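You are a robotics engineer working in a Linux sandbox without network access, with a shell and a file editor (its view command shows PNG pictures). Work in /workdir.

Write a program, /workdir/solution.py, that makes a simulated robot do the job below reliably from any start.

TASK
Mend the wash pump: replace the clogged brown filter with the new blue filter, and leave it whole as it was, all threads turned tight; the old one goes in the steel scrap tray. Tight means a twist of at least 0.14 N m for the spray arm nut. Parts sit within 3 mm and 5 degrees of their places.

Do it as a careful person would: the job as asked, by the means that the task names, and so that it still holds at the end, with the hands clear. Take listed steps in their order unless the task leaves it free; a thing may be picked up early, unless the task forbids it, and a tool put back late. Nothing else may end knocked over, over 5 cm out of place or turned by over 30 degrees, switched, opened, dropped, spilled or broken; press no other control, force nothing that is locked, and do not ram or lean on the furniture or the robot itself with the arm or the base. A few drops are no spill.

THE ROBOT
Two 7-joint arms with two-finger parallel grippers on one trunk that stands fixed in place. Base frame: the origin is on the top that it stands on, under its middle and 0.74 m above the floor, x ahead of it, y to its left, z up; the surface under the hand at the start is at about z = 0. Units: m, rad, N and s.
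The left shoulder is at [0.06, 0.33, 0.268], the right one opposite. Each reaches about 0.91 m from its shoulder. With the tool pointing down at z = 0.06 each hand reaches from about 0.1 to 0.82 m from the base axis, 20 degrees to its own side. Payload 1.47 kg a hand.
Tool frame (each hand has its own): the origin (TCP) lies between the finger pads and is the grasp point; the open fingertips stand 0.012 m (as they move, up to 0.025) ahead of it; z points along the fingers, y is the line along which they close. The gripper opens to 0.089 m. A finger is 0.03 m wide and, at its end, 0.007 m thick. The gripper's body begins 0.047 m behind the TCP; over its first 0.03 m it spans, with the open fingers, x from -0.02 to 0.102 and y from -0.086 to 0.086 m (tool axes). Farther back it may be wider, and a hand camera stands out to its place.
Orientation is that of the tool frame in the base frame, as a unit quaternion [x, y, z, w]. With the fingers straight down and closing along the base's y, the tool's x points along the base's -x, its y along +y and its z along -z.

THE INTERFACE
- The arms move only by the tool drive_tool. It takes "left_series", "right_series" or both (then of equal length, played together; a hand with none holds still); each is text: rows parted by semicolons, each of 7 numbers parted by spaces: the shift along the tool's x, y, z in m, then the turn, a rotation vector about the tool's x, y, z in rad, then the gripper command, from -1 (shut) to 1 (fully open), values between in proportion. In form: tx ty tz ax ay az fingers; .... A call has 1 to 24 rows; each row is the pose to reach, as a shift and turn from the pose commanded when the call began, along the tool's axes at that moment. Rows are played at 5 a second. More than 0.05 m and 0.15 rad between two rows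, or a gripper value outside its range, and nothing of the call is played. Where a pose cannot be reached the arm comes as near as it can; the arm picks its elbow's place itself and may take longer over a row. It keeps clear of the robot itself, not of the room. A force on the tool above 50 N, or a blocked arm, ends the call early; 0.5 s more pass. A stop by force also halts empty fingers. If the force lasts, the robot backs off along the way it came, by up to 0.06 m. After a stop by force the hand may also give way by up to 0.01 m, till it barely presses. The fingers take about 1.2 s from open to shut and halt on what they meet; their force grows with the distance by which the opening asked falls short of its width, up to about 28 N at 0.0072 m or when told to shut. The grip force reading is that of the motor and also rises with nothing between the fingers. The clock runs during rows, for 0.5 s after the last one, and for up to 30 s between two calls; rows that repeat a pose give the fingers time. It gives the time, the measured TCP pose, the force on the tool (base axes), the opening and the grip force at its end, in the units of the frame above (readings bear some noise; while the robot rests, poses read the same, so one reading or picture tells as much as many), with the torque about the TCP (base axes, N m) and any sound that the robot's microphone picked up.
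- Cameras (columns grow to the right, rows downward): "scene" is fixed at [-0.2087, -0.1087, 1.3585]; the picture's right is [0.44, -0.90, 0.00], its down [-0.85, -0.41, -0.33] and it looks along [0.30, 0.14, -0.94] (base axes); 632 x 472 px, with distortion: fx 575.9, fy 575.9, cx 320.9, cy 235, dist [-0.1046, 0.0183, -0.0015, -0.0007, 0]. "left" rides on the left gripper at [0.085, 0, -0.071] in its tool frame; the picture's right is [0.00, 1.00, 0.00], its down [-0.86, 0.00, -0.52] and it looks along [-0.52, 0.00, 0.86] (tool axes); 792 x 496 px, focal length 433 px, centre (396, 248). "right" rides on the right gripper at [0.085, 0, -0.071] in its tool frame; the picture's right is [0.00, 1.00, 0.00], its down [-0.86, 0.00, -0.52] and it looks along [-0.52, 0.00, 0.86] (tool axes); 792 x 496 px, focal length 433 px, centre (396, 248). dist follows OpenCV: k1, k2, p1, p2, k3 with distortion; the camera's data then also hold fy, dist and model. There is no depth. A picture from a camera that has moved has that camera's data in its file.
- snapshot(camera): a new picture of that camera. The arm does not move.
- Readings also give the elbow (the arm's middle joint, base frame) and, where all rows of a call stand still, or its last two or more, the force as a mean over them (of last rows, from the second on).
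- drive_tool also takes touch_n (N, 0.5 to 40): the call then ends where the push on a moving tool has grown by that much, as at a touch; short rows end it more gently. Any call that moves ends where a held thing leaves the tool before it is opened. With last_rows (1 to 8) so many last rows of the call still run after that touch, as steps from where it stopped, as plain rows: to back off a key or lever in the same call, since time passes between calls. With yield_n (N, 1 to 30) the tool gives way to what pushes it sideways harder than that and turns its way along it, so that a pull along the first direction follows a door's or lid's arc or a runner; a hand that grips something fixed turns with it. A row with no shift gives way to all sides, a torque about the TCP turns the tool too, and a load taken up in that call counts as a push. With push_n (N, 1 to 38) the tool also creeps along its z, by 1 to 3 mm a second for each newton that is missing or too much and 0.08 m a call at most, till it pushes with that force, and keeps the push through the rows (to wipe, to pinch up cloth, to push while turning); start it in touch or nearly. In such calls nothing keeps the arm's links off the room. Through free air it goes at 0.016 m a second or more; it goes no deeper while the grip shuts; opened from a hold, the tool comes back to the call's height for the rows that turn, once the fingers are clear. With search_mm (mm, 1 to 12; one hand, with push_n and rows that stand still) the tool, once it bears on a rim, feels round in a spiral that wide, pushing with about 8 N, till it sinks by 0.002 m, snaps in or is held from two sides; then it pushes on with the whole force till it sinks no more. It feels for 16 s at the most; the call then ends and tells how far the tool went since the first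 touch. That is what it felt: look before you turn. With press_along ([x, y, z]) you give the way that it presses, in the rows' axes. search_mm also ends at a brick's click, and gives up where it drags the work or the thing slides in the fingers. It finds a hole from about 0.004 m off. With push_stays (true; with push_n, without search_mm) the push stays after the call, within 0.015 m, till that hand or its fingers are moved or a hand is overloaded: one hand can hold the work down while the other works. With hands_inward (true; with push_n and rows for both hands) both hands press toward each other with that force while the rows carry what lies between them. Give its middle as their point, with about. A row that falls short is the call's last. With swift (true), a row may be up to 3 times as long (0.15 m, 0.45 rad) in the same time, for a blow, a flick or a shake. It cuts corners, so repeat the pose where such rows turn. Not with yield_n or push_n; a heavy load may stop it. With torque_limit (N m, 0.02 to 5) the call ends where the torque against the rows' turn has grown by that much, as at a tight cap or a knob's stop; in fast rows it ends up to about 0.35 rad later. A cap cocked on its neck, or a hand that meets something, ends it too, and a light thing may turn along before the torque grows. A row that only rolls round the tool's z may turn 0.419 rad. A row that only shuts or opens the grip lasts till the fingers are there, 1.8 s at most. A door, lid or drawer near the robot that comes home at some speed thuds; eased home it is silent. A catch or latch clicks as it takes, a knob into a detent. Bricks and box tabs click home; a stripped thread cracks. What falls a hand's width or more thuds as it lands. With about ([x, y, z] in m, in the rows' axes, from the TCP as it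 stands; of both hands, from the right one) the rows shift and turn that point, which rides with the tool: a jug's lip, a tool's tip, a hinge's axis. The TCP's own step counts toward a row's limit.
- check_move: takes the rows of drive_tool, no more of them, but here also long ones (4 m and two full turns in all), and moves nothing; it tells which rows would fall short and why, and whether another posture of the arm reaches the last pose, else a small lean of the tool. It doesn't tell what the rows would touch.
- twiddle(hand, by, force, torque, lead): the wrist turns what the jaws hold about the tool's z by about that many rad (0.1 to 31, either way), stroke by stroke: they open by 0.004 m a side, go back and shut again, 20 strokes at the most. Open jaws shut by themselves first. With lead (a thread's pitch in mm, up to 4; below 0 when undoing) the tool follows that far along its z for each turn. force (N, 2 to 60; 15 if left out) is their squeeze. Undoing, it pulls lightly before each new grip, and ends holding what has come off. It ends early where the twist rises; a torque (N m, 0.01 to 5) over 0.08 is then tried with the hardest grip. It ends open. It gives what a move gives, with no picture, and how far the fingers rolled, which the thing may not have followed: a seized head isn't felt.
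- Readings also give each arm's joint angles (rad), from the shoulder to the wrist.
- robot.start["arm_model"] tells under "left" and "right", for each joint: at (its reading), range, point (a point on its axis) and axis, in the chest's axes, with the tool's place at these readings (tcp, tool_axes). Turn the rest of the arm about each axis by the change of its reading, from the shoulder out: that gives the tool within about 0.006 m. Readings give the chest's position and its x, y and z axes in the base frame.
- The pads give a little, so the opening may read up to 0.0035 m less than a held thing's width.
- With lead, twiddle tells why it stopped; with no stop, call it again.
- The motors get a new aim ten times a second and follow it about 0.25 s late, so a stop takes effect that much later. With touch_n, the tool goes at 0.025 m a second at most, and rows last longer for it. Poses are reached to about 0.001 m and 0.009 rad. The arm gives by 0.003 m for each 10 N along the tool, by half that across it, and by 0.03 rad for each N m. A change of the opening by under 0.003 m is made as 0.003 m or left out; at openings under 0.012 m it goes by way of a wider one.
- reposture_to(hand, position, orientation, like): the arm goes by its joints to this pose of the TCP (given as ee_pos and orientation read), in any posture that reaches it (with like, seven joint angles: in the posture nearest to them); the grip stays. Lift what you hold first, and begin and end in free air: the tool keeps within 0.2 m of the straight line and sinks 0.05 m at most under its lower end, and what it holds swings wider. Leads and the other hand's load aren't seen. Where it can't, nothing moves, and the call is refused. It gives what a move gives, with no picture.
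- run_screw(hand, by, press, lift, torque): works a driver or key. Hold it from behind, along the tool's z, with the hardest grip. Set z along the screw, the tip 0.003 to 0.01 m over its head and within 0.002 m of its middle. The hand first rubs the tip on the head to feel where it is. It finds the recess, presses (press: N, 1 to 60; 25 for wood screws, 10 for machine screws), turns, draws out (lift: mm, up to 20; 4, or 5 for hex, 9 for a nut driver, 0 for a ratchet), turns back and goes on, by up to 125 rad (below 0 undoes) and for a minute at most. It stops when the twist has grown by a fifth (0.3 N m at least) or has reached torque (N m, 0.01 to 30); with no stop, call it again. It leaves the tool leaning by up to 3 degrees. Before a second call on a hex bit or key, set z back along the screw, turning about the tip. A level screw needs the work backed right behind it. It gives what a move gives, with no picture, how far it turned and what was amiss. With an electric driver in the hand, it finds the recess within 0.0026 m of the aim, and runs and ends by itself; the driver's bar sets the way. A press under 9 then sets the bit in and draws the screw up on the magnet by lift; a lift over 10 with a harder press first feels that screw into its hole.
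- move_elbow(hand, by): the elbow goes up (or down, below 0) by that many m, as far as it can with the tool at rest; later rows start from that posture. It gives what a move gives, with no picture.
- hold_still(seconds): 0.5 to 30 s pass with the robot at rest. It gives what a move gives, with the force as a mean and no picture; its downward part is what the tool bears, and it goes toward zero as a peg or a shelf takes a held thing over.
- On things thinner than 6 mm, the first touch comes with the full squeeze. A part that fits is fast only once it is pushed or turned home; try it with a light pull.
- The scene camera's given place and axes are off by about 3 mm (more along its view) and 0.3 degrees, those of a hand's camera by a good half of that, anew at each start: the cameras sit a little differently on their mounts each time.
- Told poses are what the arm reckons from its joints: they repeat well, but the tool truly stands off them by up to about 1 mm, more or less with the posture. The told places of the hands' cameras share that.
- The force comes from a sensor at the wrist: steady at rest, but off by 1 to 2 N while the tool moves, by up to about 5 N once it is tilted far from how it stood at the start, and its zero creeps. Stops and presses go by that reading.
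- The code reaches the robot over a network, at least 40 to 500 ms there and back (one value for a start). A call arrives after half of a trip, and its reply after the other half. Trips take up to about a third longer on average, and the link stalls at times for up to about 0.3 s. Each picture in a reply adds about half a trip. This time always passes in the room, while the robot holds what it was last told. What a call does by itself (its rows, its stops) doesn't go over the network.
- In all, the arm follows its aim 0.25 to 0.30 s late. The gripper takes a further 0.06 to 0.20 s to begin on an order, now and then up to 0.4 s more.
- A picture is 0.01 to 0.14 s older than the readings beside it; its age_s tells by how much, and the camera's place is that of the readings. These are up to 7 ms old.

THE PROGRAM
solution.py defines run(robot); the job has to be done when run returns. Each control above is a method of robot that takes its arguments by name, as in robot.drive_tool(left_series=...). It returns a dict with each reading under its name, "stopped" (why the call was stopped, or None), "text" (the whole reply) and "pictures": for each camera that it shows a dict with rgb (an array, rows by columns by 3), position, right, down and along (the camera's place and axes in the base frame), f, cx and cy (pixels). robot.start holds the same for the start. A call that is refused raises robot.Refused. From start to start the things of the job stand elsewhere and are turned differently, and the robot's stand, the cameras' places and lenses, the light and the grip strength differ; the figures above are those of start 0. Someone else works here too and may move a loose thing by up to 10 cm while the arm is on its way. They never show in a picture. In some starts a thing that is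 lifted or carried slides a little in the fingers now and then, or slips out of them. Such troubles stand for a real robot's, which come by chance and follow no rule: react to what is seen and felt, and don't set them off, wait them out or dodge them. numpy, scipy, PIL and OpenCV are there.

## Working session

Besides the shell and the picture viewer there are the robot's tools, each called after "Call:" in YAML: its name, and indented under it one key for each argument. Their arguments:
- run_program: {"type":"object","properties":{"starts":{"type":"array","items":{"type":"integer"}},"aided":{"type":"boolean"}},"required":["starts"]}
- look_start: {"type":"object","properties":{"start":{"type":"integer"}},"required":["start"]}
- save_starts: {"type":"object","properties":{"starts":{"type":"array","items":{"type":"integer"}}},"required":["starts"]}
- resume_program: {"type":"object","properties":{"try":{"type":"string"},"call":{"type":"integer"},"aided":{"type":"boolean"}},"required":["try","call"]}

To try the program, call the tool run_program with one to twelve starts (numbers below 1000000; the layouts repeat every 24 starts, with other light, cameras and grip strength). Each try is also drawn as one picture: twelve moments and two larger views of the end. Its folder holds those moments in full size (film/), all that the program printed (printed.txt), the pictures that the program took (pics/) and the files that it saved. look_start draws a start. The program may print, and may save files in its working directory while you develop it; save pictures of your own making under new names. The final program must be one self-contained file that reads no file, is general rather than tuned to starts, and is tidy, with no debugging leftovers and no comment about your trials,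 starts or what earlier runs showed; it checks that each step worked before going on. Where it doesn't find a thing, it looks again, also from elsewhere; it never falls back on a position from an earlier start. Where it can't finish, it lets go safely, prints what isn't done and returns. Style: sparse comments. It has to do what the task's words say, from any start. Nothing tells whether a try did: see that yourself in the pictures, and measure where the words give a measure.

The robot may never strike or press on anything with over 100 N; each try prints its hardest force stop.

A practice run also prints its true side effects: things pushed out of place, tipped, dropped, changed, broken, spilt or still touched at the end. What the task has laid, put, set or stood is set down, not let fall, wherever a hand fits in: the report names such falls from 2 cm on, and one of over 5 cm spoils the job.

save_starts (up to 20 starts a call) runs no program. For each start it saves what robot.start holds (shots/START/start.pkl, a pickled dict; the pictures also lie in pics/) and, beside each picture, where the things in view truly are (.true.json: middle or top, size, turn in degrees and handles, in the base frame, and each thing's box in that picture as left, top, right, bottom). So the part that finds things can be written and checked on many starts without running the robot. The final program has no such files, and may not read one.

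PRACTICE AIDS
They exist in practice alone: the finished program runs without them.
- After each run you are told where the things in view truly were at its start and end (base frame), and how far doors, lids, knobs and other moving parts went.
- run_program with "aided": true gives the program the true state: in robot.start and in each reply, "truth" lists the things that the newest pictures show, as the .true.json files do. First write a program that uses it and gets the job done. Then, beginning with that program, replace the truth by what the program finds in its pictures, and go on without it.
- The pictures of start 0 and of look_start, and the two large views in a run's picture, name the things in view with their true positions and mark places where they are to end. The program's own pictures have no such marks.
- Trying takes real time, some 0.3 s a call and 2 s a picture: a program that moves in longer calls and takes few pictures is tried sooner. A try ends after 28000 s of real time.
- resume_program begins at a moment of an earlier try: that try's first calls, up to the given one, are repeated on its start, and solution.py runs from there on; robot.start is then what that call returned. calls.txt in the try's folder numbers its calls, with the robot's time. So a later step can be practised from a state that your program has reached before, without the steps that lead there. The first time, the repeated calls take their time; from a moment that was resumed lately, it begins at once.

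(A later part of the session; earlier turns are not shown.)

Call:
run_program:
  starts: [1,2,3,4,5,6,7,9,10,11,12,13]
  aided: true

```text
start 1: the program ran to its end; ended at 429 s after 320 calls; force stops 0; side effects: none; picture: runs/012_start1/film.png
truly, at the start (base frame, m): blue filter middle [0.143, 0.475, 0.015], turned 95.0 degrees; white spray arm middle [0.17, 0.15, 0.087], turned -90.0 degrees; spray arm nut middle [0.17, 0.15, 0.11], turned -90.0 degrees; clogged brown filter middle [0.17, 0.15, 0.061], turned -90.0 degrees; pump scrap top [0.2, -0.16, 0.004], turned -90.0 degrees; leaflet middle [0.475, 0.137, 0.133], turned -90.0 degrees; wash pump middle [0.17, 0.141, 0.057], turned -90.0 degrees
truly, at the end (base frame, m): blue filter middle [0.169, 0.15, 0.061], turned -23.0 degrees; white spray arm middle [0.17, 0.151, 0.087], turned -90.0 degrees; spray arm nut middle [0.17, 0.15, 0.11], turned -70.0 degrees; clogged brown filter middle [0.2, -0.161, 0.019], turned -109.0 degrees; pump scrap top [0.2, -0.16, 0.004], turned -90.0 degrees; wash pump middle [0.17, 0.142, 0.057], turned -90.0 degrees; leaflet middle [0.475, 0.137, 0.133], turned -90.0 degrees; steel scrap tray middle [0.2, -0.16, 0.011], turned -90.0 degrees
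DONE

start 2: the program ran to its end; ended at 431 s after 329 calls; force stops 0; side effects: none; picture: runs/012_start2/film.png
truly, at the start (base frame, m): blue filter middle [0.324, 0.421, 0.015], turned 3.0 degrees; white spray arm middle [0.17, 0.15, 0.087], turned -90.0 degrees; spray arm nut middle [0.17, 0.15, 0.11], turned -90.0 degrees; clogged brown filter middle [0.17, 0.15, 0.061], turned -90.0 degrees; pump scrap top [0.2, -0.16, 0.004], turned -90.0 degrees; leaflet middle [0.497, 0.098, 0.133], turned -100.0 degrees; wash pump middle [0.17, 0.141, 0.057], turned -90.0 degrees
truly, at the end (base frame, m): blue filter middle [0.17, 0.15, 0.061], turned -75.0 degrees; white spray arm middle [0.17, 0.15, 0.087], turned -90.0 degrees; spray arm nut middle [0.17, 0.15, 0.11], turned -47.0 degrees; clogged brown filter middle [0.2, -0.16, 0.019], turned -105.0 degrees; pump scrap top [0.2, -0.16, 0.004], turned -90.0 degrees; wash pump middle [0.17, 0.142, 0.057], turned -90.0 degrees; leaflet middle [0.497, 0.098, 0.133], turned -100.0 degrees; steel scrap tray middle [0.2, -0.16, 0.011], turned -90.0 degrees
DONE

start 3: the program ran to its end; ended at 416 s after 322 calls; force stops 0; side effects: none; picture: runs/012_start3/film.png
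truly, at the start (base frame, m): blue filter middle [0.218, 0.409, 0.015], turned 82.0 degrees; white spray arm middle [0.17, 0.15, 0.087], turned -90.0 degrees; spray arm nut middle [0.17, 0.15, 0.11], turned -90.0 degrees; clogged brown filter middle [0.17, 0.15, 0.061], turned -90.0 degrees; pump scrap top [0.2, -0.16, 0.004], turned -90.0 degrees; leaflet middle [0.464, 0.213, 0.133], turned -86.0 degrees; wash pump middle [0.17, 0.141, 0.057], turned -90.0 degrees; steel scrap tray middle [0.2, -0.16, 0.011], turned -90.0 degrees
truly, at the end (base frame, m): blue filter middle [0.169, 0.152, 0.061], turned -4.0 degrees; white spray arm middle [0.169, 0.152, 0.087], turned -91.0 degrees; spray arm nut middle [0.17, 0.151, 0.11], turned -77.0 degrees; clogged brown filter middle [0.2, -0.16, 0.019], turned -105.0 degrees; pump scrap top [0.2, -0.16, 0.004], turned -90.0 degrees; wash pump middle [0.17, 0.143, 0.057], turned -91.0 degrees; leaflet middle [0.464, 0.213, 0.133], turned -86.0 degrees; steel scrap tray middle [0.2, -0.16, 0.011], turned -90.0 degrees
DONE

start 4: the program ran to its end; ended at 415 s after 325 calls; force stops 0; side effects: none; picture: runs/012_start4/film.png
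truly, at the start (base frame, m): blue filter middle [0.151, 0.542, 0.015], turned 107.0 degrees; white spray arm middle [0.17, 0.15, 0.087], turned -90.0 degrees; spray arm nut middle [0.17, 0.15, 0.11], turned -90.0 degrees; clogged brown filter middle [0.17, 0.15, 0.061], turned -90.0 degrees; pump scrap top [0.2, -0.16, 0.004], turned -90.0 degrees; leaflet middle [0.475, 0.251, 0.133], turned -73.0 degrees; wash pump middle [0.17, 0.141, 0.057], turned -90.0 degrees
truly, at the end (base frame, m): blue filter middle [0.17, 0.149, 0.061], turned -18.0 degrees; white spray arm middle [0.17, 0.15, 0.087], turned -90.0 degrees; spray arm nut middle [0.17, 0.15, 0.11], turned -40.0 degrees; clogged brown filter middle [0.2, -0.159, 0.019], turned -109.0 degrees; pump scrap top [0.2, -0.16, 0.004], turned -90.0 degrees; wash pump middle [0.17, 0.141, 0.057], turned -90.0 degrees; leaflet middle [0.475, 0.251, 0.133], turned -73.0 degrees; steel scrap tray middle [0.2, -0.16, 0.011], turned -90.0 degrees
DONE

start 5: the program ran to its end; ended at 410 s after 320 calls; force stops 0; side effects: none; picture: runs/012_start5/film.png
truly, at the start (base frame, m): blue filter middle [0.226, 0.411, 0.015], turned -23.0 degrees; white spray arm middle [0.17, 0.15, 0.087], turned -90.0 degrees; spray arm nut middle [0.17, 0.15, 0.11], turned -90.0 degrees; clogged brown filter middle [0.17, 0.15, 0.061], turned -90.0 degrees; pump scrap top [0.2, -0.16, 0.004], turned -90.0 degrees; leaflet middle [0.517, 0.105, 0.133], turned -85.0 degrees; wash pump middle [0.17, 0.141, 0.057], turned -90.0 degrees; steel scrap tray middle [0.2, -0.16, 0.011], turned -90.0 degrees
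truly, at the end (base frame, m): blue filter middle [0.17, 0.15, 0.061], turned -102.0 degrees; white spray arm middle [0.169, 0.15, 0.087], turned -90.0 degrees; spray arm nut middle [0.17, 0.15, 0.11], turned -47.0 degrees; clogged brown filter middle [0.199, -0.16, 0.019], turned -106.0 degrees; pump scrap top [0.2, -0.16, 0.004], turned -90.0 degrees; wash pump middle [0.17, 0.141, 0.057], turned -90.0 degrees; leaflet middle [0.517, 0.105, 0.133], turned -85.0 degrees; steel scrap tray middle [0.2, -0.16, 0.011], turned -90.0 degrees
  MOVED blue filter [0.226 0.411 0.   ] -> [0.312 0.418 0.   ] yaw -25 tilt 0 at near_blu 251.0
DONE

start 6: the program ran to its end; ended at 499 s after 333 calls; force stops 0; side effects: none; picture: runs/012_start6/film.png
truly, at the start (base frame, m): blue filter middle [0.231, 0.382, 0.015], turned -83.0 degrees; white spray arm middle [0.17, 0.15, 0.087], turned -90.0 degrees; spray arm nut middle [0.17, 0.15, 0.11], turned -90.0 degrees; clogged brown filter middle [0.17, 0.15, 0.061], turned -90.0 degrees; pump scrap top [0.2, -0.16, 0.004], turned -90.0 degrees; leaflet middle [0.475, 0.121, 0.133], turned -102.0 degrees; wash pump middle [0.17, 0.141, 0.057], turned -90.0 degrees; steel scrap tray middle [0.2, -0.16, 0.011], turned -90.0 degrees
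truly, at the end (base frame, m): blue filter middle [0.17, 0.15, 0.061], turned -159.0 degrees; white spray arm middle [0.17, 0.149, 0.087], turned -88.0 degrees; spray arm nut middle [0.17, 0.15, 0.11], turned -42.0 degrees; clogged brown filter middle [0.199, -0.161, 0.019], turned -106.0 degrees; pump scrap top [0.2, -0.16, 0.004], turned -90.0 degrees; wash pump middle [0.17, 0.141, 0.057], turned -90.0 degrees; leaflet middle [0.475, 0.121, 0.133], turned -102.0 degrees; steel scrap tray middle [0.2, -0.16, 0.011], turned -90.0 degrees
DONE

start 7: the program ran to its end; ended at 537 s after 342 calls; force stops 0; side effects: none; picture: runs/012_start7/film.png
truly, at the start (base frame, m): blue filter middle [0.279, 0.452, 0.015], turned 147.0 degrees; white spray arm middle [0.17, 0.15, 0.087], turned -90.0 degrees; spray arm nut middle [0.17, 0.15, 0.11], turned -90.0 degrees; clogged brown filter middle [0.17, 0.15, 0.061], turned -90.0 degrees; pump scrap top [0.2, -0.16, 0.004], turned -90.0 degrees; leaflet middle [0.512, 0.044, 0.133], turned -101.0 degrees; wash pump middle [0.17, 0.141, 0.057], turned -90.0 degrees; steel scrap tray middle [0.2, -0.16, 0.011], turned -90.0 degrees
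truly, at the end (base frame, m): blue filter middle [0.17, 0.15, 0.061], turned 59.0 degrees; white spray arm middle [0.171, 0.15, 0.087], turned -90.0 degrees; spray arm nut middle [0.17, 0.15, 0.11], turned -45.0 degrees; clogged brown filter middle [0.2, -0.161, 0.019], turned -106.0 degrees; pump scrap top [0.2, -0.16, 0.004], turned -90.0 degrees; wash pump middle [0.17, 0.142, 0.057], turned -90.0 degrees; leaflet middle [0.512, 0.044, 0.133], turned -101.0 degrees; steel scrap tray middle [0.2, -0.16, 0.011], turned -90.0 degrees
  MOVED spray arm [0.329 0.24  0.   ] -> [0.346 0.334 0.   ] yaw -57 tilt 0 at near_spr 349.3
DONE

start 9: the program ran to its end; ended at 590 s after 328 calls; force stops 0; side effects: none; picture: runs/012_start9/film.png
truly, at the start (base frame, m): white spray arm middle [0.17, 0.15, 0.087], turned -90.0 degrees; spray arm nut middle [0.17, 0.15, 0.11], turned -90.0 degrees; clogged brown filter middle [0.17, 0.15, 0.061], turned -90.0 degrees; pump scrap top [0.2, -0.16, 0.004], turned -90.0 degrees; leaflet middle [0.47, 0.153, 0.133], turned -80.0 degrees; wash pump middle [0.17, 0.141, 0.057], turned -90.0 degrees; steel scrap tray middle [0.2, -0.16, 0.011], turned -90.0 degrees
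truly, at the end (base frame, m): blue filter middle [0.17, 0.15, 0.061], turned -171.0 degrees; white spray arm middle [0.169, 0.151, 0.087], turned -90.0 degrees; spray arm nut middle [0.17, 0.151, 0.11], turned -69.0 degrees; clogged brown filter middle [0.198, -0.16, 0.019], turned -106.0 degrees; pump scrap top [0.2, -0.16, 0.004], turned -90.0 degrees; wash pump middle [0.17, 0.142, 0.057], turned -90.0 degrees; leaflet middle [0.47, 0.153, 0.133], turned -80.0 degrees; steel scrap tray middle [0.2, -0.16, 0.011], turned -90.0 degrees
  MOVED spray arm [0.171 0.15  0.086] -> [0.169 0.15  0.076] yaw -90 tilt 0 at left_spr 426.2
DONE

start 10: the program ran to its end; ended at 424 s after 331 calls; force stops 0; side effects: none; picture: runs/012_start10/film.png
truly, at the start (base frame, m): blue filter middle [0.072, 0.5, 0.015], turned 124.0 degrees; white spray arm middle [0.17, 0.15, 0.087], turned -90.0 degrees; spray arm nut middle [0.17, 0.15, 0.11], turned -90.0 degrees; clogged brown filter middle [0.17, 0.15, 0.061], turned -90.0 degrees; leaflet middle [0.49, 0.133, 0.133], turned -94.0 degrees; wash pump middle [0.17, 0.141, 0.057], turned -90.0 degrees; steel scrap tray middle [0.2, -0.16, 0.011], turned -90.0 degrees
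truly, at the end (base frame, m): blue filter middle [0.17, 0.151, 0.061], turned -20.0 degrees; white spray arm middle [0.17, 0.15, 0.087], turned -90.0 degrees; spray arm nut middle [0.17, 0.15, 0.11], turned -73.0 degrees; clogged brown filter middle [0.2, -0.159, 0.019], turned -106.0 degrees; wash pump middle [0.17, 0.142, 0.057], turned -90.0 degrees; leaflet middle [0.49, 0.133, 0.133], turned -94.0 degrees; steel scrap tray middle [0.2, -0.16, 0.011], turned -90.0 degrees
DONE

start 11: the program crashed; ended at 217 s after 179 calls; force stops 0; side effects: pump arm is still touched; picture: runs/012_start11/film.png
truly, at the start (base frame, m): blue filter middle [0.271, 0.491, 0.015], turned 14.0 degrees; white spray arm middle [0.17, 0.15, 0.087], turned -90.0 degrees; spray arm nut middle [0.17, 0.15, 0.11], turned -90.0 degrees; clogged brown filter middle [0.17, 0.15, 0.061], turned -90.0 degrees; pump scrap top [0.2, -0.16, 0.004], turned -90.0 degrees; leaflet middle [0.492, 0.066, 0.133], turned -80.0 degrees; wash pump middle [0.17, 0.141, 0.057], turned -90.0 degrees; steel scrap tray middle [0.2, -0.16, 0.011], turned -90.0 degrees
truly, at the end (base frame, m): blue filter middle [0.271, 0.491, 0.015], turned 14.0 degrees; white spray arm middle [0.3, 0.32, 0.041], turned -1.0 degrees; spray arm nut middle [0.29, 0.041, 0.01], turned -68.0 degrees; clogged brown filter middle [0.17, 0.15, 0.061], turned -90.0 degrees; pump scrap top [0.2, -0.16, 0.004], turned -90.0 degrees; wash pump middle [0.17, 0.142, 0.057], turned -90.0 degrees; leaflet middle [0.492, 0.066, 0.133], turned -80.0 degrees; steel scrap tray middle [0.2, -0.16, 0.011], turned -90.0 degrees
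  LOST spray arm [0.17  0.15  0.076] 0 hand [0.1696 0.1511 0.1535]
Traceback (most recent call last):
  File "solution.py", line 564, in run
    try: Job(Spy(robot)).run(); print('DONE')
         ~~~~~~~~~~~~~~~~~~~^^
  File "solution.py", line 553, in run
    s.transfer(ARM, 'table')
    ~~~~~~~~~~^^^^^^^^^^^^^^
  File "solution.py", line 507, in transfer
    if s.put(name, where): return
       ~~~~~^^^^^^^^^^^^^
  File "solution.py", line 488, in put
    s.inhand = now; return s.put(name, where)
                           ~~~~~^^^^^^^^^^^^^
  File "solution.py", line 474, in put
    if where == 'table': goal = s.spot(name); rise = 0.03
                                ~~~~~~^^^^^^
  File "solution.py", line 470, in spot
    print('spot', name, best[1].p, np.degrees(best[1].yaw).round())
                        ~~~~^^^
TypeError: 'NoneType' object is not subscriptable

start 12: the program ran to its end; ended at 416 s after 328 calls; force stops 0; side effects: none; picture: runs/012_start12/film.png
truly, at the start (base frame, m): blue filter middle [0.216, 0.391, 0.015], turned 18.0 degrees; white spray arm middle [0.17, 0.15, 0.087], turned -90.0 degrees; spray arm nut middle [0.17, 0.15, 0.11], turned -90.0 degrees; clogged brown filter middle [0.17, 0.15, 0.061], turned -90.0 degrees; leaflet middle [0.509, 0.074, 0.133], turned -91.0 degrees; wash pump middle [0.17, 0.141, 0.057], turned -90.0 degrees; steel scrap tray middle [0.2, -0.16, 0.011], turned -90.0 degrees
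truly, at the end (base frame, m): blue filter middle [0.17, 0.151, 0.061], turned -63.0 degrees; white spray arm middle [0.171, 0.15, 0.087], turned -90.0 degrees; spray arm nut middle [0.17, 0.15, 0.11], turned -47.0 degrees; clogged brown filter middle [0.199, -0.16, 0.019], turned -106.0 degrees; pump scrap top [0.2, -0.16, 0.004], turned -90.0 degrees; wash pump middle [0.17, 0.142, 0.057], turned -90.0 degrees; leaflet middle [0.509, 0.074, 0.133], turned -91.0 degrees; steel scrap tray middle [0.2, -0.16, 0.011], turned -90.0 degrees
DONE

start 13: the program ran to its end; ended at 422 s after 331 calls; force stops 0; side effects: none; picture: runs/012_start13/film.png
truly, at the start (base frame, m): blue filter middle [0.318, 0.453, 0.015], turned 163.0 degrees; white spray arm middle [0.17, 0.15, 0.087], turned -90.0 degrees; spray arm nut middle [0.17, 0.15, 0.11], turned -90.0 degrees; clogged brown filter middle [0.17, 0.15, 0.061], turned -90.0 degrees; pump scrap top [0.2, -0.16, 0.004], turned -90.0 degrees; leaflet middle [0.541, 0.148, 0.133], turned -93.0 degrees; wash pump middle [0.17, 0.141, 0.057], turned -90.0 degrees
truly, at the end (base frame, m): blue filter middle [0.171, 0.149, 0.061], turned 79.0 degrees; white spray arm middle [0.17, 0.149, 0.087], turned -90.0 degrees; spray arm nut middle [0.17, 0.15, 0.11], turned -71.0 degrees; clogged brown filter middle [0.2, -0.16, 0.019], turned -106.0 degrees; pump scrap top [0.2, -0.16, 0.004], turned -90.0 degrees; wash pump middle [0.17, 0.142, 0.057], turned -90.0 degrees; steel scrap tray middle [0.2, -0.16, 0.011], turned -90.0 degrees; leaflet middle [0.541, 0.148, 0.133], turned -93.0 degrees
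DONE
```

```bash
cd /workdir/dev; ls -la; wc -l m1_base.py m2_hand.py m3_plan.py aided.py vis.py; cat m1_base.py m2_hand.py
```

```text
total 88
drwxr-xr-x 2 agent agent  4096 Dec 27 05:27 .
drwxr-xr-x 7 agent agent  4096 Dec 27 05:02 ..
-rw-r--r-- 1 agent agent 12443 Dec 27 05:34 aided.py
-rw-r--r-- 1 agent agent  2534 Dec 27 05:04 base0.py
-rw-r--r-- 1 agent agent   969 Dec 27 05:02 e1.py
-rw-r--r-- 1 agent agent   721 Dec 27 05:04 e2.py
-rw-r--r-- 1 agent agent   712 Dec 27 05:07 e3.py
-rw-r--r-- 1 agent agent  1792 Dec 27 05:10 e4.py
-rw-r--r-- 1 agent agent  1844 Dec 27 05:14 e5.py
-rw-r--r-- 1 agent agent  1053 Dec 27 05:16 e6.py
-rw-r--r-- 1 agent agent   955 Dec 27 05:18 e7.py
-rw-r--r-- 1 agent agent   880 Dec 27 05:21 e8.py
-rw-r--r-- 1 agent agent  1919 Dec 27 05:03 kin.py
-rw-r--r-- 1 agent agent  3114 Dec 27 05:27 m1_base.py
-rw-r--r-- 1 agent agent  4148 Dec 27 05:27 m2_hand.py
-rw-r--r-- 1 agent agent  6307 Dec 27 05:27 m3_plan.py
-rw-r--r-- 1 agent agent  1628 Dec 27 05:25 vis.py
  112 m1_base.py
   99 m2_hand.py
  122 m3_plan.py
  232 aided.py
   28 vis.py
  593 total
"""Replaces the wash pump's filter: nut off, spray arm off, filters swapped, all put back and tightened."""
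from dataclasses import dataclass, replace

import cv2
import numpy as np
from scipy.optimize import least_squares
from scipy.spatial.transform import Rotation

UP = np.array([0.0, 0.0, 1.0])
FULL_OPENING = 0.0887

NUT, ARM, OLD, NEW = "nut", "spray arm", "brown filter", "blue filter"
PUMP, TRAY, LEAFLET = "pump", "tray", "leaflet"


@dataclass(frozen=True)
class Part:
    width: float    # across the hub that is gripped
    height: float
    radius: float   # greatest reach from the axis
    grip: float     # height of the grasp point over the underside
    seat: float     # height of the underside on the pump


PARTS = {
    NUT: Part(0.038, 0.020, 0.019, 0.026, 0.100),
    ARM: Part(0.042, 0.022, 0.120, 0.026, 0.076),
    OLD: Part(0.040, 0.030, 0.065, 0.033, 0.046),
    NEW: Part(0.040, 0.030, 0.065, 0.033, 0.046),
}
DECK, STUD_TOP, PITCH = 0.050, 0.113, 0.00175
TRAY_HALF, TRAY_RIM, TRAY_FLOOR = 0.095, 0.022, 0.004
LEAFLET_HALF, LEAFLET_FOOT, LEAFLET_RIDGE, LEAFLET_TOP = 0.21, 0.0965, 0.045, 0.265


class Trouble(Exception):
    pass


def wrap(angle):
    return (angle + np.pi) % (2 * np.pi) - np.pi


def turn(vector):
    return Rotation.from_rotvec(vector).as_matrix()


def rotvec(matrix):
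    return Rotation.from_matrix(matrix).as_rotvec()


def unit(vector):
    return vector / np.linalg.norm(vector)


def swing(a, b):
    """The shortest rotation that takes the unit vector a to b."""
    axis = np.cross(a, b)
    sine = np.linalg.norm(axis)
    if sine < 1e-9:
        return np.eye(3) if a @ b > 0 else turn([np.pi, 0, 0])
    return turn(axis / sine * np.arctan2(sine, a @ b))


def ring(radius, z, count, start=0.0, end=2 * np.pi):
    a = start + (np.arange(count) + 0.5) * (end - start) / count
    return np.c_[radius * np.cos(a), radius * np.sin(a), np.full(count, z)]


@dataclass(frozen=True)
class Pose:
    """A frame. A thing's origin is the middle of its underside, its x lies along its length."""
    p: np.ndarray
    R: np.ndarray

    @staticmethod
    def flat(x, y, z=0.0, yaw=0.0):
        return Pose(np.array([x, y, z], float), turn(yaw * UP))

    @staticmethod
    def tool(p, heading, lean=0.0):
        """Fingers down, camera towards heading; lean tips the fingers away from the camera's side."""
        return Pose(np.array(p, float), turn(heading * UP) @ np.diag([1.0, -1.0, -1.0]) @ turn([0, -lean, 0]))

    def __matmul__(self, other):
        return Pose(self.p + self.R @ other.p, self.R @ other.R)

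    def inverse(self):
        return Pose(-self.R.T @ self.p, self.R.T)

    def apply(self, points):
        return points @ self.R.T + self.p

    def shifted(self, by):
        return Pose(self.p + by, self.R)

    def at_height(self, z):
        return self.shifted((z - self.p[2]) * UP)

    @property
    def yaw(self):
        return np.arctan2(self.R[1, 0], self.R[0, 0])

    @property
    def tilt(self):
        return np.arccos(np.clip(self.R[2, 2], -1, 1))


def apart(a, b):
    return np.linalg.norm(a.p[:2] - b.p[:2])


class Hand:
    """One arm, moved by poses in the base frame."""

    def __init__(self, robot, side):
        self.robot, self.side = robot, side
        self.reading = robot.start
        self.shoulder = np.add(robot.start["arm_model"][side]["point"][0], robot.start["chest position"])
        self.opening = FULL_OPENING

    def read(self, name):
        return np.array(self.reading[f"{self.side}_{name}"], float)

    @property
    def pose(self):
        return Pose(self.read("ee_pos"), Rotation.from_quat(self.read("orientation")).as_matrix())

    @property
    def width(self):
        return float(self.read("gripper_width"))

    def polar(self, pose):
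        """Radius, azimuth, heading off the radius (about the last joint's angle) and the tool's lean."""
        d = pose.p[:2] - self.shoulder[:2]
        azimuth = np.arctan2(d[1], d[0])
        heading = np.arctan2(-pose.R[1, 1], -pose.R[0, 1]) - np.pi / 2
        lean = rotvec(Pose.tool(pose.p, heading).R.T @ pose.R)
        return np.hypot(*d), azimuth, wrap(heading - azimuth), lean

    def reaches(self, pose, roll_limit=2.3):
        flange = pose.p - 0.247 * pose.R[:, 2] - self.shoulder
        along = flange @ pose.R[:, 2]
        across = np.sqrt(max(flange @ flange - along ** 2, 0.0))
        _, azimuth, roll, _ = self.polar(pose)
        return 0.141 < np.hypot(along, across - 0.076) < 0.61 and abs(roll) <= roll_limit and abs(azimuth) < 2.4

    def series(self, rows):
        fingers = 2 * self.opening / FULL_OPENING - 1
        text = ";".join(" ".join(f"{v:.5f}" for v in (*row, fingers)) for row in rows)
        return {f"{self.side}_series": text}

    def rows_to(self, poses):
        back = self.pose.inverse()
        return [np.r_[rel.p, rotvec(rel.R)] for rel in (back @ pose for pose in poses)]

    def play(self, rows, **options):
        self.reading = self.robot.drive_tool(**self.series(rows), **options)
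        return self.reading["stopped"]

    def follow(self, waypoints, step=0.03, **options):
        """Goes through the waypoints; returns why it was stopped, or None."""
        todo = list(waypoints)
        while todo:
            poses, last = [], self.pose
            while todo and len(poses) < 24:
                shift, spin = todo[0].p - last.p, rotvec(last.R.T @ todo[0].R)
                count = max(1, np.ceil(max(np.linalg.norm(shift) / step, np.linalg.norm(spin) / 0.13)))
                last = Pose(last.p + shift / count, last.R @ turn(spin / count))
                poses.append(last)
                if count == 1:
                    todo.pop(0)
            if self.play(self.rows_to(poses), **options):
                return self.reading["stopped"]
        return None

    def error(self, goal):
        return np.linalg.norm(self.pose.p - goal.p), np.linalg.norm(rotvec(self.pose.R.T @ goal.R))

    def settle(self, goal, within=0.0006):
        for _ in range(3):
            shift, spin = self.error(goal)
            if shift < within and spin < 12 * within:
                return
            if shift > 0.02 or spin > 0.1:
                break
            self.follow([goal])
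        if self.error(goal)[0] > max(0.003, within):
            raise Trouble(f"the {self.side} hand fell short of its pose")

    def can_follow(self, waypoints):
        picks = np.unique(np.linspace(0, len(waypoints) - 1, 12).round().astype(int))
        reply = self.robot.check_move(**self.series(self.rows_to([waypoints[i] for i in picks])))
        return "fall short" not in reply["text"]

    def feel_to(self, goal, force, step=0.005):
        """Moves slowly to the goal; True if it met something first."""
        return bool(self.follow([goal], step, touch_n=force))

    def roll(self, angle, feed=0.0, step=0.4, **options):
        count = int(np.ceil(abs(angle) / step))
        return self.play([np.array([0, 0, feed, 0, 0, angle]) * k / count for k in range(1, count + 1)], **options)

    def set_opening(self, opening):
        self.opening = min(opening, FULL_OPENING)
        self.play([np.zeros(6)])

    def rest(self, seconds=0.5):
        self.reading = self.robot.hold_still(seconds=seconds)
```

```bash
cd /workdir/dev; cat m3_plan.py aided.py
```

```text
def gripper_outline(opening):
    """Points on the gripper's lower and outer faces, in the tool frame."""
    half = opening / 2
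    profile = [(half + 0.007, 0.023), (half, 0.023), (half + 0.013, 0.0), (half + 0.022, -0.02),
               (half + 0.042, -0.047), (half + 0.042, -0.08)]
    fingers = [(x, side * y, z) for y, z in profile for side in (-1, 1) for x in (-0.016, 0.016)]
    camera = [(x, y, z) for x, z in ((0.03, -0.047), (0.065, -0.047), (0.102, -0.047), (0.112, -0.085))
              for y in (-0.022, 0.022)]
    return np.vstack([fingers, camera, ring(0.05, -0.08, 8), ring(0.07, -0.2, 8)])


def part_outline(name):
    if name == ARM:
        return np.array([(x, y, 0.0) for x in np.linspace(-0.12, 0.12, 11) for y in (-0.012, 0.012)])
    radius = PARTS[name].radius
    return np.vstack([ring(radius, 0, 16 if radius > 0.03 else 6), ring(radius / 2, 0, 7), np.zeros((1, 3))])


class Terrain:
    """The things on the table and the robot's own feet, as heights that the hand has to stay above."""
    WALL = 9.0

    def __init__(self, things, shoulders, skip=()):
        self.things = {name: pose for name, pose in things.items() if name not in skip}
        self.shoulders = shoulders

    def height(self, points, margin):
        x, y = points[..., 0], points[..., 1]
        top = np.zeros(x.shape)

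        def raise_to(inside, z):
            np.maximum(top, np.where(inside, z, 0.0), out=top)

        for shoulder in self.shoulders:
            radius = np.hypot(x - shoulder[0], y - shoulder[1])
            raise_to(radius < 0.064 + margin, 0.03)
            raise_to(radius < 0.048 + margin, self.WALL)
        raise_to((x < 0.08 + margin) & (abs(y) < 0.045 + margin), 0.16)
        raise_to((x < 0.035 + margin) & (abs(y) < 0.035 + margin), self.WALL)
        for name, pose in self.things.items():
            cos, sin = np.cos(pose.yaw), np.sin(pose.yaw)
            u = (x - pose.p[0]) * cos + (y - pose.p[1]) * sin
            v = (y - pose.p[1]) * cos - (x - pose.p[0]) * sin
            radius = np.hypot(u, v) - margin
            if name == PUMP:
                raise_to((abs(u) < 0.098 + margin) & (abs(v) < 0.082 + margin), DECK)
                raise_to((u < 0.146 + margin) & (u > -0.128 - margin) & (abs(v) < 0.04 + margin), DECK)
                raise_to(radius < 0.012, STUD_TOP)
            elif name == TRAY:
                extent = np.maximum(abs(u), abs(v))
                raise_to(extent < TRAY_HALF, TRAY_FLOOR)
                raise_to(abs(extent - TRAY_HALF + 0.004) < 0.004 + margin, TRAY_RIM)
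            elif name == LEAFLET:
                slack = margin + 0.01
                front = (v + LEAFLET_FOOT + slack) / (LEAFLET_FOOT + LEAFLET_RIDGE)
                back = (LEAFLET_FOOT + slack - v) / (LEAFLET_FOOT - LEAFLET_RIDGE)
                slope = np.minimum(np.minimum(front, back), 1.0)
                raise_to((abs(u) < LEAFLET_HALF + slack) & (slope > 0), LEAFLET_TOP * slope + 0.01)
            else:
                part = PARTS[name]
                rise = pose.p[2] + max(0.0, pose.R[2, 2]) * part.height + part.radius * np.sin(pose.tilt)
                raise_to(radius < part.width / 2, rise)
                if name == ARM:
                    raise_to((abs(u) < part.radius + margin) & (abs(v) < 0.013 + margin), rise)
                else:
                    raise_to(radius < part.radius, rise - (0.02 if name != NUT and pose.tilt < 0.2 else 0))
        return top

    def headroom(self, points, margin):
        """By how much the lowest of the points clears what is under it."""
        return (points[..., 2] - self.height(points, margin)).min(axis=-1)


def arch(along, floor):
    """The lowest line without dips that stays on or above floor."""
    hull = []
    for point in zip(along, floor):
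        while len(hull) > 1 and ((hull[-1][0] - hull[-2][0]) * (point[1] - hull[-2][1])
                                 >= (hull[-1][1] - hull[-2][1]) * (point[0] - hull[-2][0])):
            hull.pop()
        hull.append(point)
    return np.interp(along, *np.transpose(hull))


def plan_routes(hand, start, goal, outline, terrain, margin=0.012, clearance=0.015):
    """Paths round the hand's shoulder that clear the terrain, the lowest and shortest first."""
    (r0, a0, roll0, lean0), (r1, a1, roll1, lean1) = hand.polar(start), hand.polar(goal)
    length = np.hypot(r1 - r0, (a1 - a0) * (r0 + r1) / 2) + 0.1 * abs(a1 + roll1 - a0 - roll0)
    along = np.linspace(0, 1, int(length / 0.012) + 3)
    routes = []
    for bow in (0.0, -0.03, 0.03, -0.06, 0.07) if length > 0.1 else (0.0,):
        for early in (1.0, 0.5, 2.0) if abs(roll1 - roll0) > 0.5 else (1.0,):
            poses = []
            for t in along:
                radius, azimuth = r0 + (r1 - r0) * t + bow * np.sin(np.pi * t), a0 + (a1 - a0) * t
                s = t ** early if early >= 1 else 1 - (1 - t) ** (1 / early)
                p = hand.shoulder * [1, 1, 0] + radius * np.array([np.cos(azimuth), np.sin(azimuth), 0])
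                pose = Pose.tool(p, azimuth + roll0 + (roll1 - roll0) * s)
                poses.append(Pose(p, pose.R @ turn(lean0 + (lean1 - lean0) * t)))
            floor = clearance - terrain.headroom(np.array([pose.apply(outline) for pose in poses]), margin)
            if floor[1:-1].max() > 0.42:
                continue
            floor[0], floor[-1] = max(start.p[2], floor[1]), max(goal.p[2], floor[-2])
            heights = arch(along, floor)
            while heights.max() < 0.42 and not all(hand.reaches(pose.at_height(z), np.pi)
                                                   for pose, z in zip(poses[1:-1], heights[1:-1])):
                heights = heights + 0.02
            if heights.max() < 0.43:
                path = [pose.at_height(z) for pose, z in zip(poses, heights)]
                routes.append((heights.max() + heights.mean() + 0.2 * abs(bow) + 0.002 * (early != 1), path))
    return [thin_out(path) + [goal] for _, path in sorted(routes, key=lambda route: route[0])]


def thin_out(path):
    kept = [path[0]]
    for pose, following in zip(path[1:], path[2:]):
        if (np.linalg.norm(following.p - kept[-1].p) > 0.029
                or np.linalg.norm(rotvec(kept[-1].R.T @ following.R)) > 0.125):
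            kept.append(pose)
    return kept + [path[-1]]


import json, os, builtins
LOG = []
def print(*a):
    line = ' '.join(str(x) for x in a)
    open('trace.txt', 'a').write(line + '\n')
    if any(k in line for k in ('MOVED', 'LOST', 'TROUBLE', 'DONE')): builtins.print(line)
class Spy:
    def __init__(s, r): s.r = r; s.start = r.start; s.Refused = r.Refused; s.n = 0
    def __getattr__(s, k):
        def call(**kw):
            s.n += 1
            r = getattr(s.r, k)(**kw)
            if 'left_ee_pos' in r:
                extra = [l for l in r['text'].split('\n') if not l.startswith(('left', 'right', 'chest', 'clock'))]
                open('calls2.txt', 'a').write(f"{s.n} {k} t={r['clock']} {r['left_ee_pos']} q={r['left_joint angles']} F={r['left_ft_force']} T={r['left_wrist_torque']} w={r['left_gripper_width']} {extra}\n")
            elif k == 'check_move' and s.n < 20: open('calls2.txt', 'a').write(str(r) + '\n')
            return r
        return call
NAMES = {'spray arm nut': NUT, 'white spray arm': ARM, 'clogged brown filter': OLD, 'blue filter': NEW,
         'wash pump': PUMP, 'steel scrap tray': TRAY, 'leaflet': LEAFLET}
def true_poses(reply):
    out = {}
    for t in reply.get('truth', []):
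        n = NAMES.get(t['name'])
        if not n: continue
        yaw = np.radians(t['yaw']); c = np.array(t['centre'])
        p = Pose.flat(c[0], c[1], t['foot_top_z'][0], yaw)
        if n == PUMP: p = p @ Pose.flat(-0.009, 0, 0)
        out[n] = (p, t['tilt'])
    return out

class Job:
    def __init__(s, robot):
        s.robot = robot; s.hand = Hand(robot, 'left'); s.other = Hand(robot, 'right')
        s.things = {}; s.held = None; s.log = []; s.tilts = {}
        s.note(robot.start, 'start')
    def note(s, r, tag):
        for n, (p, tilt) in true_poses(r).items():
            if n in s.things and n != s.held and np.linalg.norm(p.p - s.things[n].p) > 0.004:
                print('  MOVED', n, s.things[n].p.round(3), '->', p.p.round(3), 'yaw %.0f' % np.degrees(p.yaw), 'tilt', tilt, 'at', tag, s.hand.reading['clock'])
            s.things[n] = p; s.tilts[n] = tilt
    def look(s, tag, cam='left'):
        r = s.robot.snapshot(camera=cam)
        s.note(r, tag)
        pic = r['pictures'][cam]
        name = 'd%03d_%s' % (len(s.log), tag)
        cv2.imwrite(name + '.jpg', pic['rgb'][:, :, ::-1], [1, 97])
        s.log.append(dict(name=name, cam=cam, held=s.held, clock=s.hand.reading['clock'], truth=r['truth'], tcp=s.hand.pose.p.tolist(), R=s.hand.pose.R.tolist(), width=s.hand.width,
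                          pic={k: np.asarray(v).tolist() for k, v in pic.items() if k != 'rgb'}))
        json.dump(s.log, open('log.json', 'w'))
        if s.held:
            rel = s.hand.pose.inverse() @ s.things[s.held]
            print('  inhand', s.held, tag, (rel.p * 1000).round(1), 'tilt', s.tilts[s.held], 'w', s.hand.width, 't', s.hand.reading['clock'])
    def terrain(s, skip=()):
        return Terrain(s.things, [s.hand.shoulder, s.other.shoulder], (s.held,) + tuple(skip))
    def outline(s):
        o = gripper_outline(s.hand.width)
        if s.held: o = np.vstack([o, s.inhand.apply(part_outline(s.held))])
        return o
    def travel(s, goal):
        for route in plan_routes(s.hand, s.hand.pose, goal, s.outline(), s.terrain())[:4]:
            if s.hand.can_follow(route): break
            print('  route refused')
        else: raise Trouble('no route to %s' % goal.p)
        why = s.hand.follow(route)
        if why:
            print('  travel stopped', why, s.hand.pose.p, s.hand.width); return False
        s.hand.settle(goal); return True
    def grasp_for(s, name):
        part, t = PARTS[name], s.things[name]
        p = t.p + part.grip * UP
        az = s.hand.polar(Pose.tool(p, 0))[1]
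        heads = sorted([t.yaw, t.yaw + np.pi], key=lambda h: abs(wrap(h - az))) if name == ARM else [az + d for d in (0, .5, -.5, 1, -1, 1.5, -1.5, 2, -2)]
        ter = s.terrain([name] + ([PUMP, ARM, OLD, NEW] if t.p[2] > 0.04 else []))
        for lean in (0, 0.1, 0.2, 0.3, 0.4):
            for h in heads:
                g = Pose.tool(p + 0.012 * lean * UP, h, lean)
                if s.hand.reaches(g) and ter.headroom(g.apply(gripper_outline(part.width + 0.016)), 0.005) > 0: return g
        raise Trouble('no grasp')
    def unwind(s):
        h = s.hand
        if abs(h.read('joint angles')[2]) < 1.2: return
        print('unwind', h.read('joint angles'))
        az = h.polar(h.pose)[1]
        goal = Pose.tool(h.shoulder * [1, 1, 0] + [0.46 * np.cos(az), 0.46 * np.sin(az), 0.37], az)
        s.travel(goal)
        h.reading = s.robot.reposture_to(hand='left', position=list(goal.p), orientation=list(Rotation.from_matrix(goal.R).as_quat()), like=[-az, 0, 0, 1.7, 0, 1.4, 0])
        print('unwound', h.read('joint angles'))
    def pick(s, name):
        part = PARTS[name]
        for attempt in range(4):
            s.unwind()
            if s.tilts[name] > 5: raise Trouble('tilted ' + name)
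            g = s.grasp_for(name); before = s.things[name]
            s.hand.opening = FULL_OPENING
            s.travel(g.shifted(0.09 * UP)); s.look('hover_' + name[:3])
            if apart(before, s.things[name]) > 0.003: continue
            s.hand.opening = part.width + 0.016
            s.hand.follow([g.shifted(0.045 * UP)]); s.hand.settle(g.shifted(0.045 * UP)); s.look('near_' + name[:3])
            if apart(before, s.things[name]) > 0.003: continue
            if s.hand.feel_to(g, 4): print('  touched on the way down')
            s.look('at_' + name[:3])
            if apart(before, s.things[name]) > 0.003: s.hand.follow([g.shifted(0.09 * UP)]); continue
            s.hand.set_opening(0)
            print('grip', name, s.hand.width, s.hand.read('gripper_force'), s.hand.read('ft_force'), 'lean', s.hand.polar(g)[3].round(2), s.hand.read('joint angles'))
            s.held = name; s.inhand = s.hand.pose.inverse() @ s.things[name]
            s.look('grip_' + name[:3])
            return
        raise Trouble('pick')
    def lost(s):
        if s.hand.width > PARTS[s.held].width - 0.006: return False
        n = s.held; s.held = None
        s.hand.rest(1.5); s.hand.set_opening(FULL_OPENING)
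        s.look('lost_' + n[:3]); s.look('lost', 'scene')
        print('  LOST', n, s.things[n].p, s.tilts[n], 'hand', s.hand.pose.p)
        return True
    def lift(s):
        t = s.hand.pose @ s.inhand
        rise = STUD_TOP + 0.015 - t.p[2] if apart(t, s.things[PUMP]) < 0.01 else 0.03
        why = s.hand.follow([s.hand.pose.shifted(max(rise, 0.005) * UP)], 0.01)
        if why: print('  lift stopped', why)
        s.look('lift_' + s.held[:3])
    def spot(s, name):
        ter = s.terrain(); pump = s.things[PUMP]; best = None
        o = np.vstack([gripper_outline(PARTS[name].width + 0.025), s.inhand.apply(part_outline(name)) - [0, 0, 0.002]])
        xs, ys = np.meshgrid(np.arange(0.05, 0.56, 0.01), np.arange(-0.2, 0.7, 0.01))
        xy = np.c_[xs.ravel(), ys.ravel(), np.zeros(xs.size)]
        d = xy[:, :2] - s.hand.shoulder[:2]; r = np.hypot(*d.T); az = np.arctan2(d[:, 1], d[:, 0])
        for h in np.arange(-np.pi, np.pi, np.pi / 12):
            g = Pose.tool([0, 0, PARTS[name].grip], h)
            ok = (r > 0.235) & (r < 0.55) & (abs(wrap(h - az)) < 2.0)
            pts = xy[ok][:, None] + g.apply(o)
            free = ter.headroom(pts, 0.02) > 0
            for p, a in zip(xy[ok][free], az[ok][free]):
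                cost = np.linalg.norm(p[:2] - pump.p[:2]) + 0.03 * abs(wrap(h - a))
                if best is None or cost < best[0]: best = (cost, g.shifted(p))
        print('spot', name, best[1].p, np.degrees(best[1].yaw).round())
        return best[1]
    def put(s, name, where):
        pump = s.things[PUMP]
        if where == 'table': goal = s.spot(name); rise = 0.03
        else:
            base = s.things[TRAY if where == 'tray' else PUMP]
            z = TRAY_FLOOR if where == 'tray' else PARTS[name].seat
            rise = 0.04 if where == 'tray' else STUD_TOP + 0.016 - z
            goal = Pose.flat(base.p[0], base.p[1], z, pump.yaw) @ s.inhand.inverse()
            if name != ARM:
                az = s.hand.polar(goal)[1]
                goal = Pose.flat(base.p[0], base.p[1], z, pump.yaw + az - goal.yaw) @ s.inhand.inverse()
        s.travel(goal.shifted(rise * UP))
        s.look('over_' + name[:3])
        if s.lost(): return False
        now = s.hand.pose.inverse() @ s.things[name]
        if np.linalg.norm(now.p - s.inhand.p) > 0.003:
            s.inhand = now; return s.put(name, where)
        if where != 'table' and apart(base, s.things[TRAY if where == 'tray' else PUMP]) > 0.003: return s.put(name, where)
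        touched = s.hand.feel_to(goal.shifted(-0.005 * UP), 4)
        if where == 'pump' and name != NUT and s.hand.pose.p[2] - goal.p[2] > 0.015:
            s.hand.play([np.zeros(6)], push_n=6, search_mm=4); print('search', s.hand.reading['text'][-300:])
            s.hand.feel_to(s.hand.pose.at_height(goal.p[2] - 0.005), 4)
        print('put', name, where, touched, 'dz', round(s.hand.pose.p[2] - goal.p[2], 4), s.hand.read('ft_force'))
        s.look('down_' + name[:3])
        if s.lost(): return False
        if name == NUT and where == 'pump': return True
        s.hand.set_opening(PARTS[name].width + 0.016); s.held = None
        s.hand.follow([s.hand.pose.shifted(0.08 * UP)]); s.look('left_' + name[:3])
        return True
    def transfer(s, name, where, held=False):
        for k in range(4):
            if not held: s.pick(name)
            held = False
            s.lift()
            if s.lost(): continue
            if s.put(name, where): return
        raise Trouble('transfer')
    def strokes(s, sign):
        h = s.hand; c = s.things[PUMP].p * [1, 1, 0]; az = h.polar(h.pose)[1]
        z = h.pose.p[2]
        for k in range(14):
            roll = h.polar(h.pose)[2]
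            a = roll - sign * -2.1
            feed = a / (2 * np.pi) * PITCH
            why = h.roll(a, feed, **(dict(torque_limit=0.15) if sign > 0 else {}))
            z -= feed
            f, t = h.read('ft_force'), h.read('wrist_torque')
            if sign < 0:
                z0 = h.pose.p[2]
                fast = h.feel_to(h.pose.shifted(0.004 * UP), 4, 0.002)
                print('  stroke', k, f, t, 'fast', fast, round(h.pose.p[2] - z0, 4), h.read('ft_force'))
                if not fast: return
            else:
                print('  stroke', k, f, t, (why or '')[:60])
                if why:
                    for j in range(8):
                        if h.read('wrist_torque')[2] > 0.22: break
                        h.roll(0.05); print('    ', h.read('wrist_torque'))
                    return
            h.set_opening(0.05)
            h.roll(h.polar(h.pose)[2] - sign * 2.1)
            h.settle(Pose.tool(c + z * UP, az + sign * 2.1))
            if k % 3 == 1: s.look('stroke')
            h.set_opening(0)
    def run(s):
        h, o = s.hand, s.other
        o.follow([o.pose.at_height(0.38), Pose.tool([0.36, -0.2, 0.38], 2.2), Pose.tool([0.33, -0.36, 0.33], 1.7)], 0.04)
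        h.reading = o.reading
        s.look('survey', 'right'); s.look('survey', 'scene')
        h.follow([h.pose.at_height(0.38)])
        for az, r in ((1.0, 0.3), (0.3, 0.36), (-0.5, 0.36), (-1.05, 0.45)):
            s.travel(Pose.tool(h.shoulder * [1, 1, 0] + [r * np.cos(az), r * np.sin(az), 0.36], az)); s.look('survey')
        s.look('survey', 'scene')
        c = s.things[PUMP].p; az = h.polar(Pose.tool(c, 0))[1]
        for roll, z in ((0, 0.26), (2.0, 0.19), (0, 0.19), (-2.0, 0.19)):
            s.travel(Pose.tool(c * [1, 1, 0] + z * UP, az + roll)); s.look('calib')
        s.pick(NUT); s.held = None
        s.strokes(-1); s.held = NUT
        h.follow([h.pose.shifted(0.012 * UP)], 0.005); h.reading = s.robot.move_elbow(hand='left', by=0.2)
        s.look('off'); s.inhand = h.pose.inverse() @ s.things[NUT]
        s.transfer(NUT, 'table', True)
        s.transfer(ARM, 'table')
        s.transfer(OLD, 'tray')
        s.travel(Pose.tool(c * [1, 1, 0] + 0.19 * UP, az)); s.look('bare')
        s.transfer(NEW, 'pump')
        s.transfer(ARM, 'pump')
        s.transfer(NUT, 'pump'); s.held = None
        s.strokes(1)
        h.set_opening(0.06); h.follow([h.pose.shifted(0.08 * UP)]); s.look('end')

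def run(robot):
    np.set_printoptions(suppress=True, precision=4)
    try: Job(Spy(robot)).run(); print('DONE')
    except Trouble as e: print('TROUBLE', e)
```

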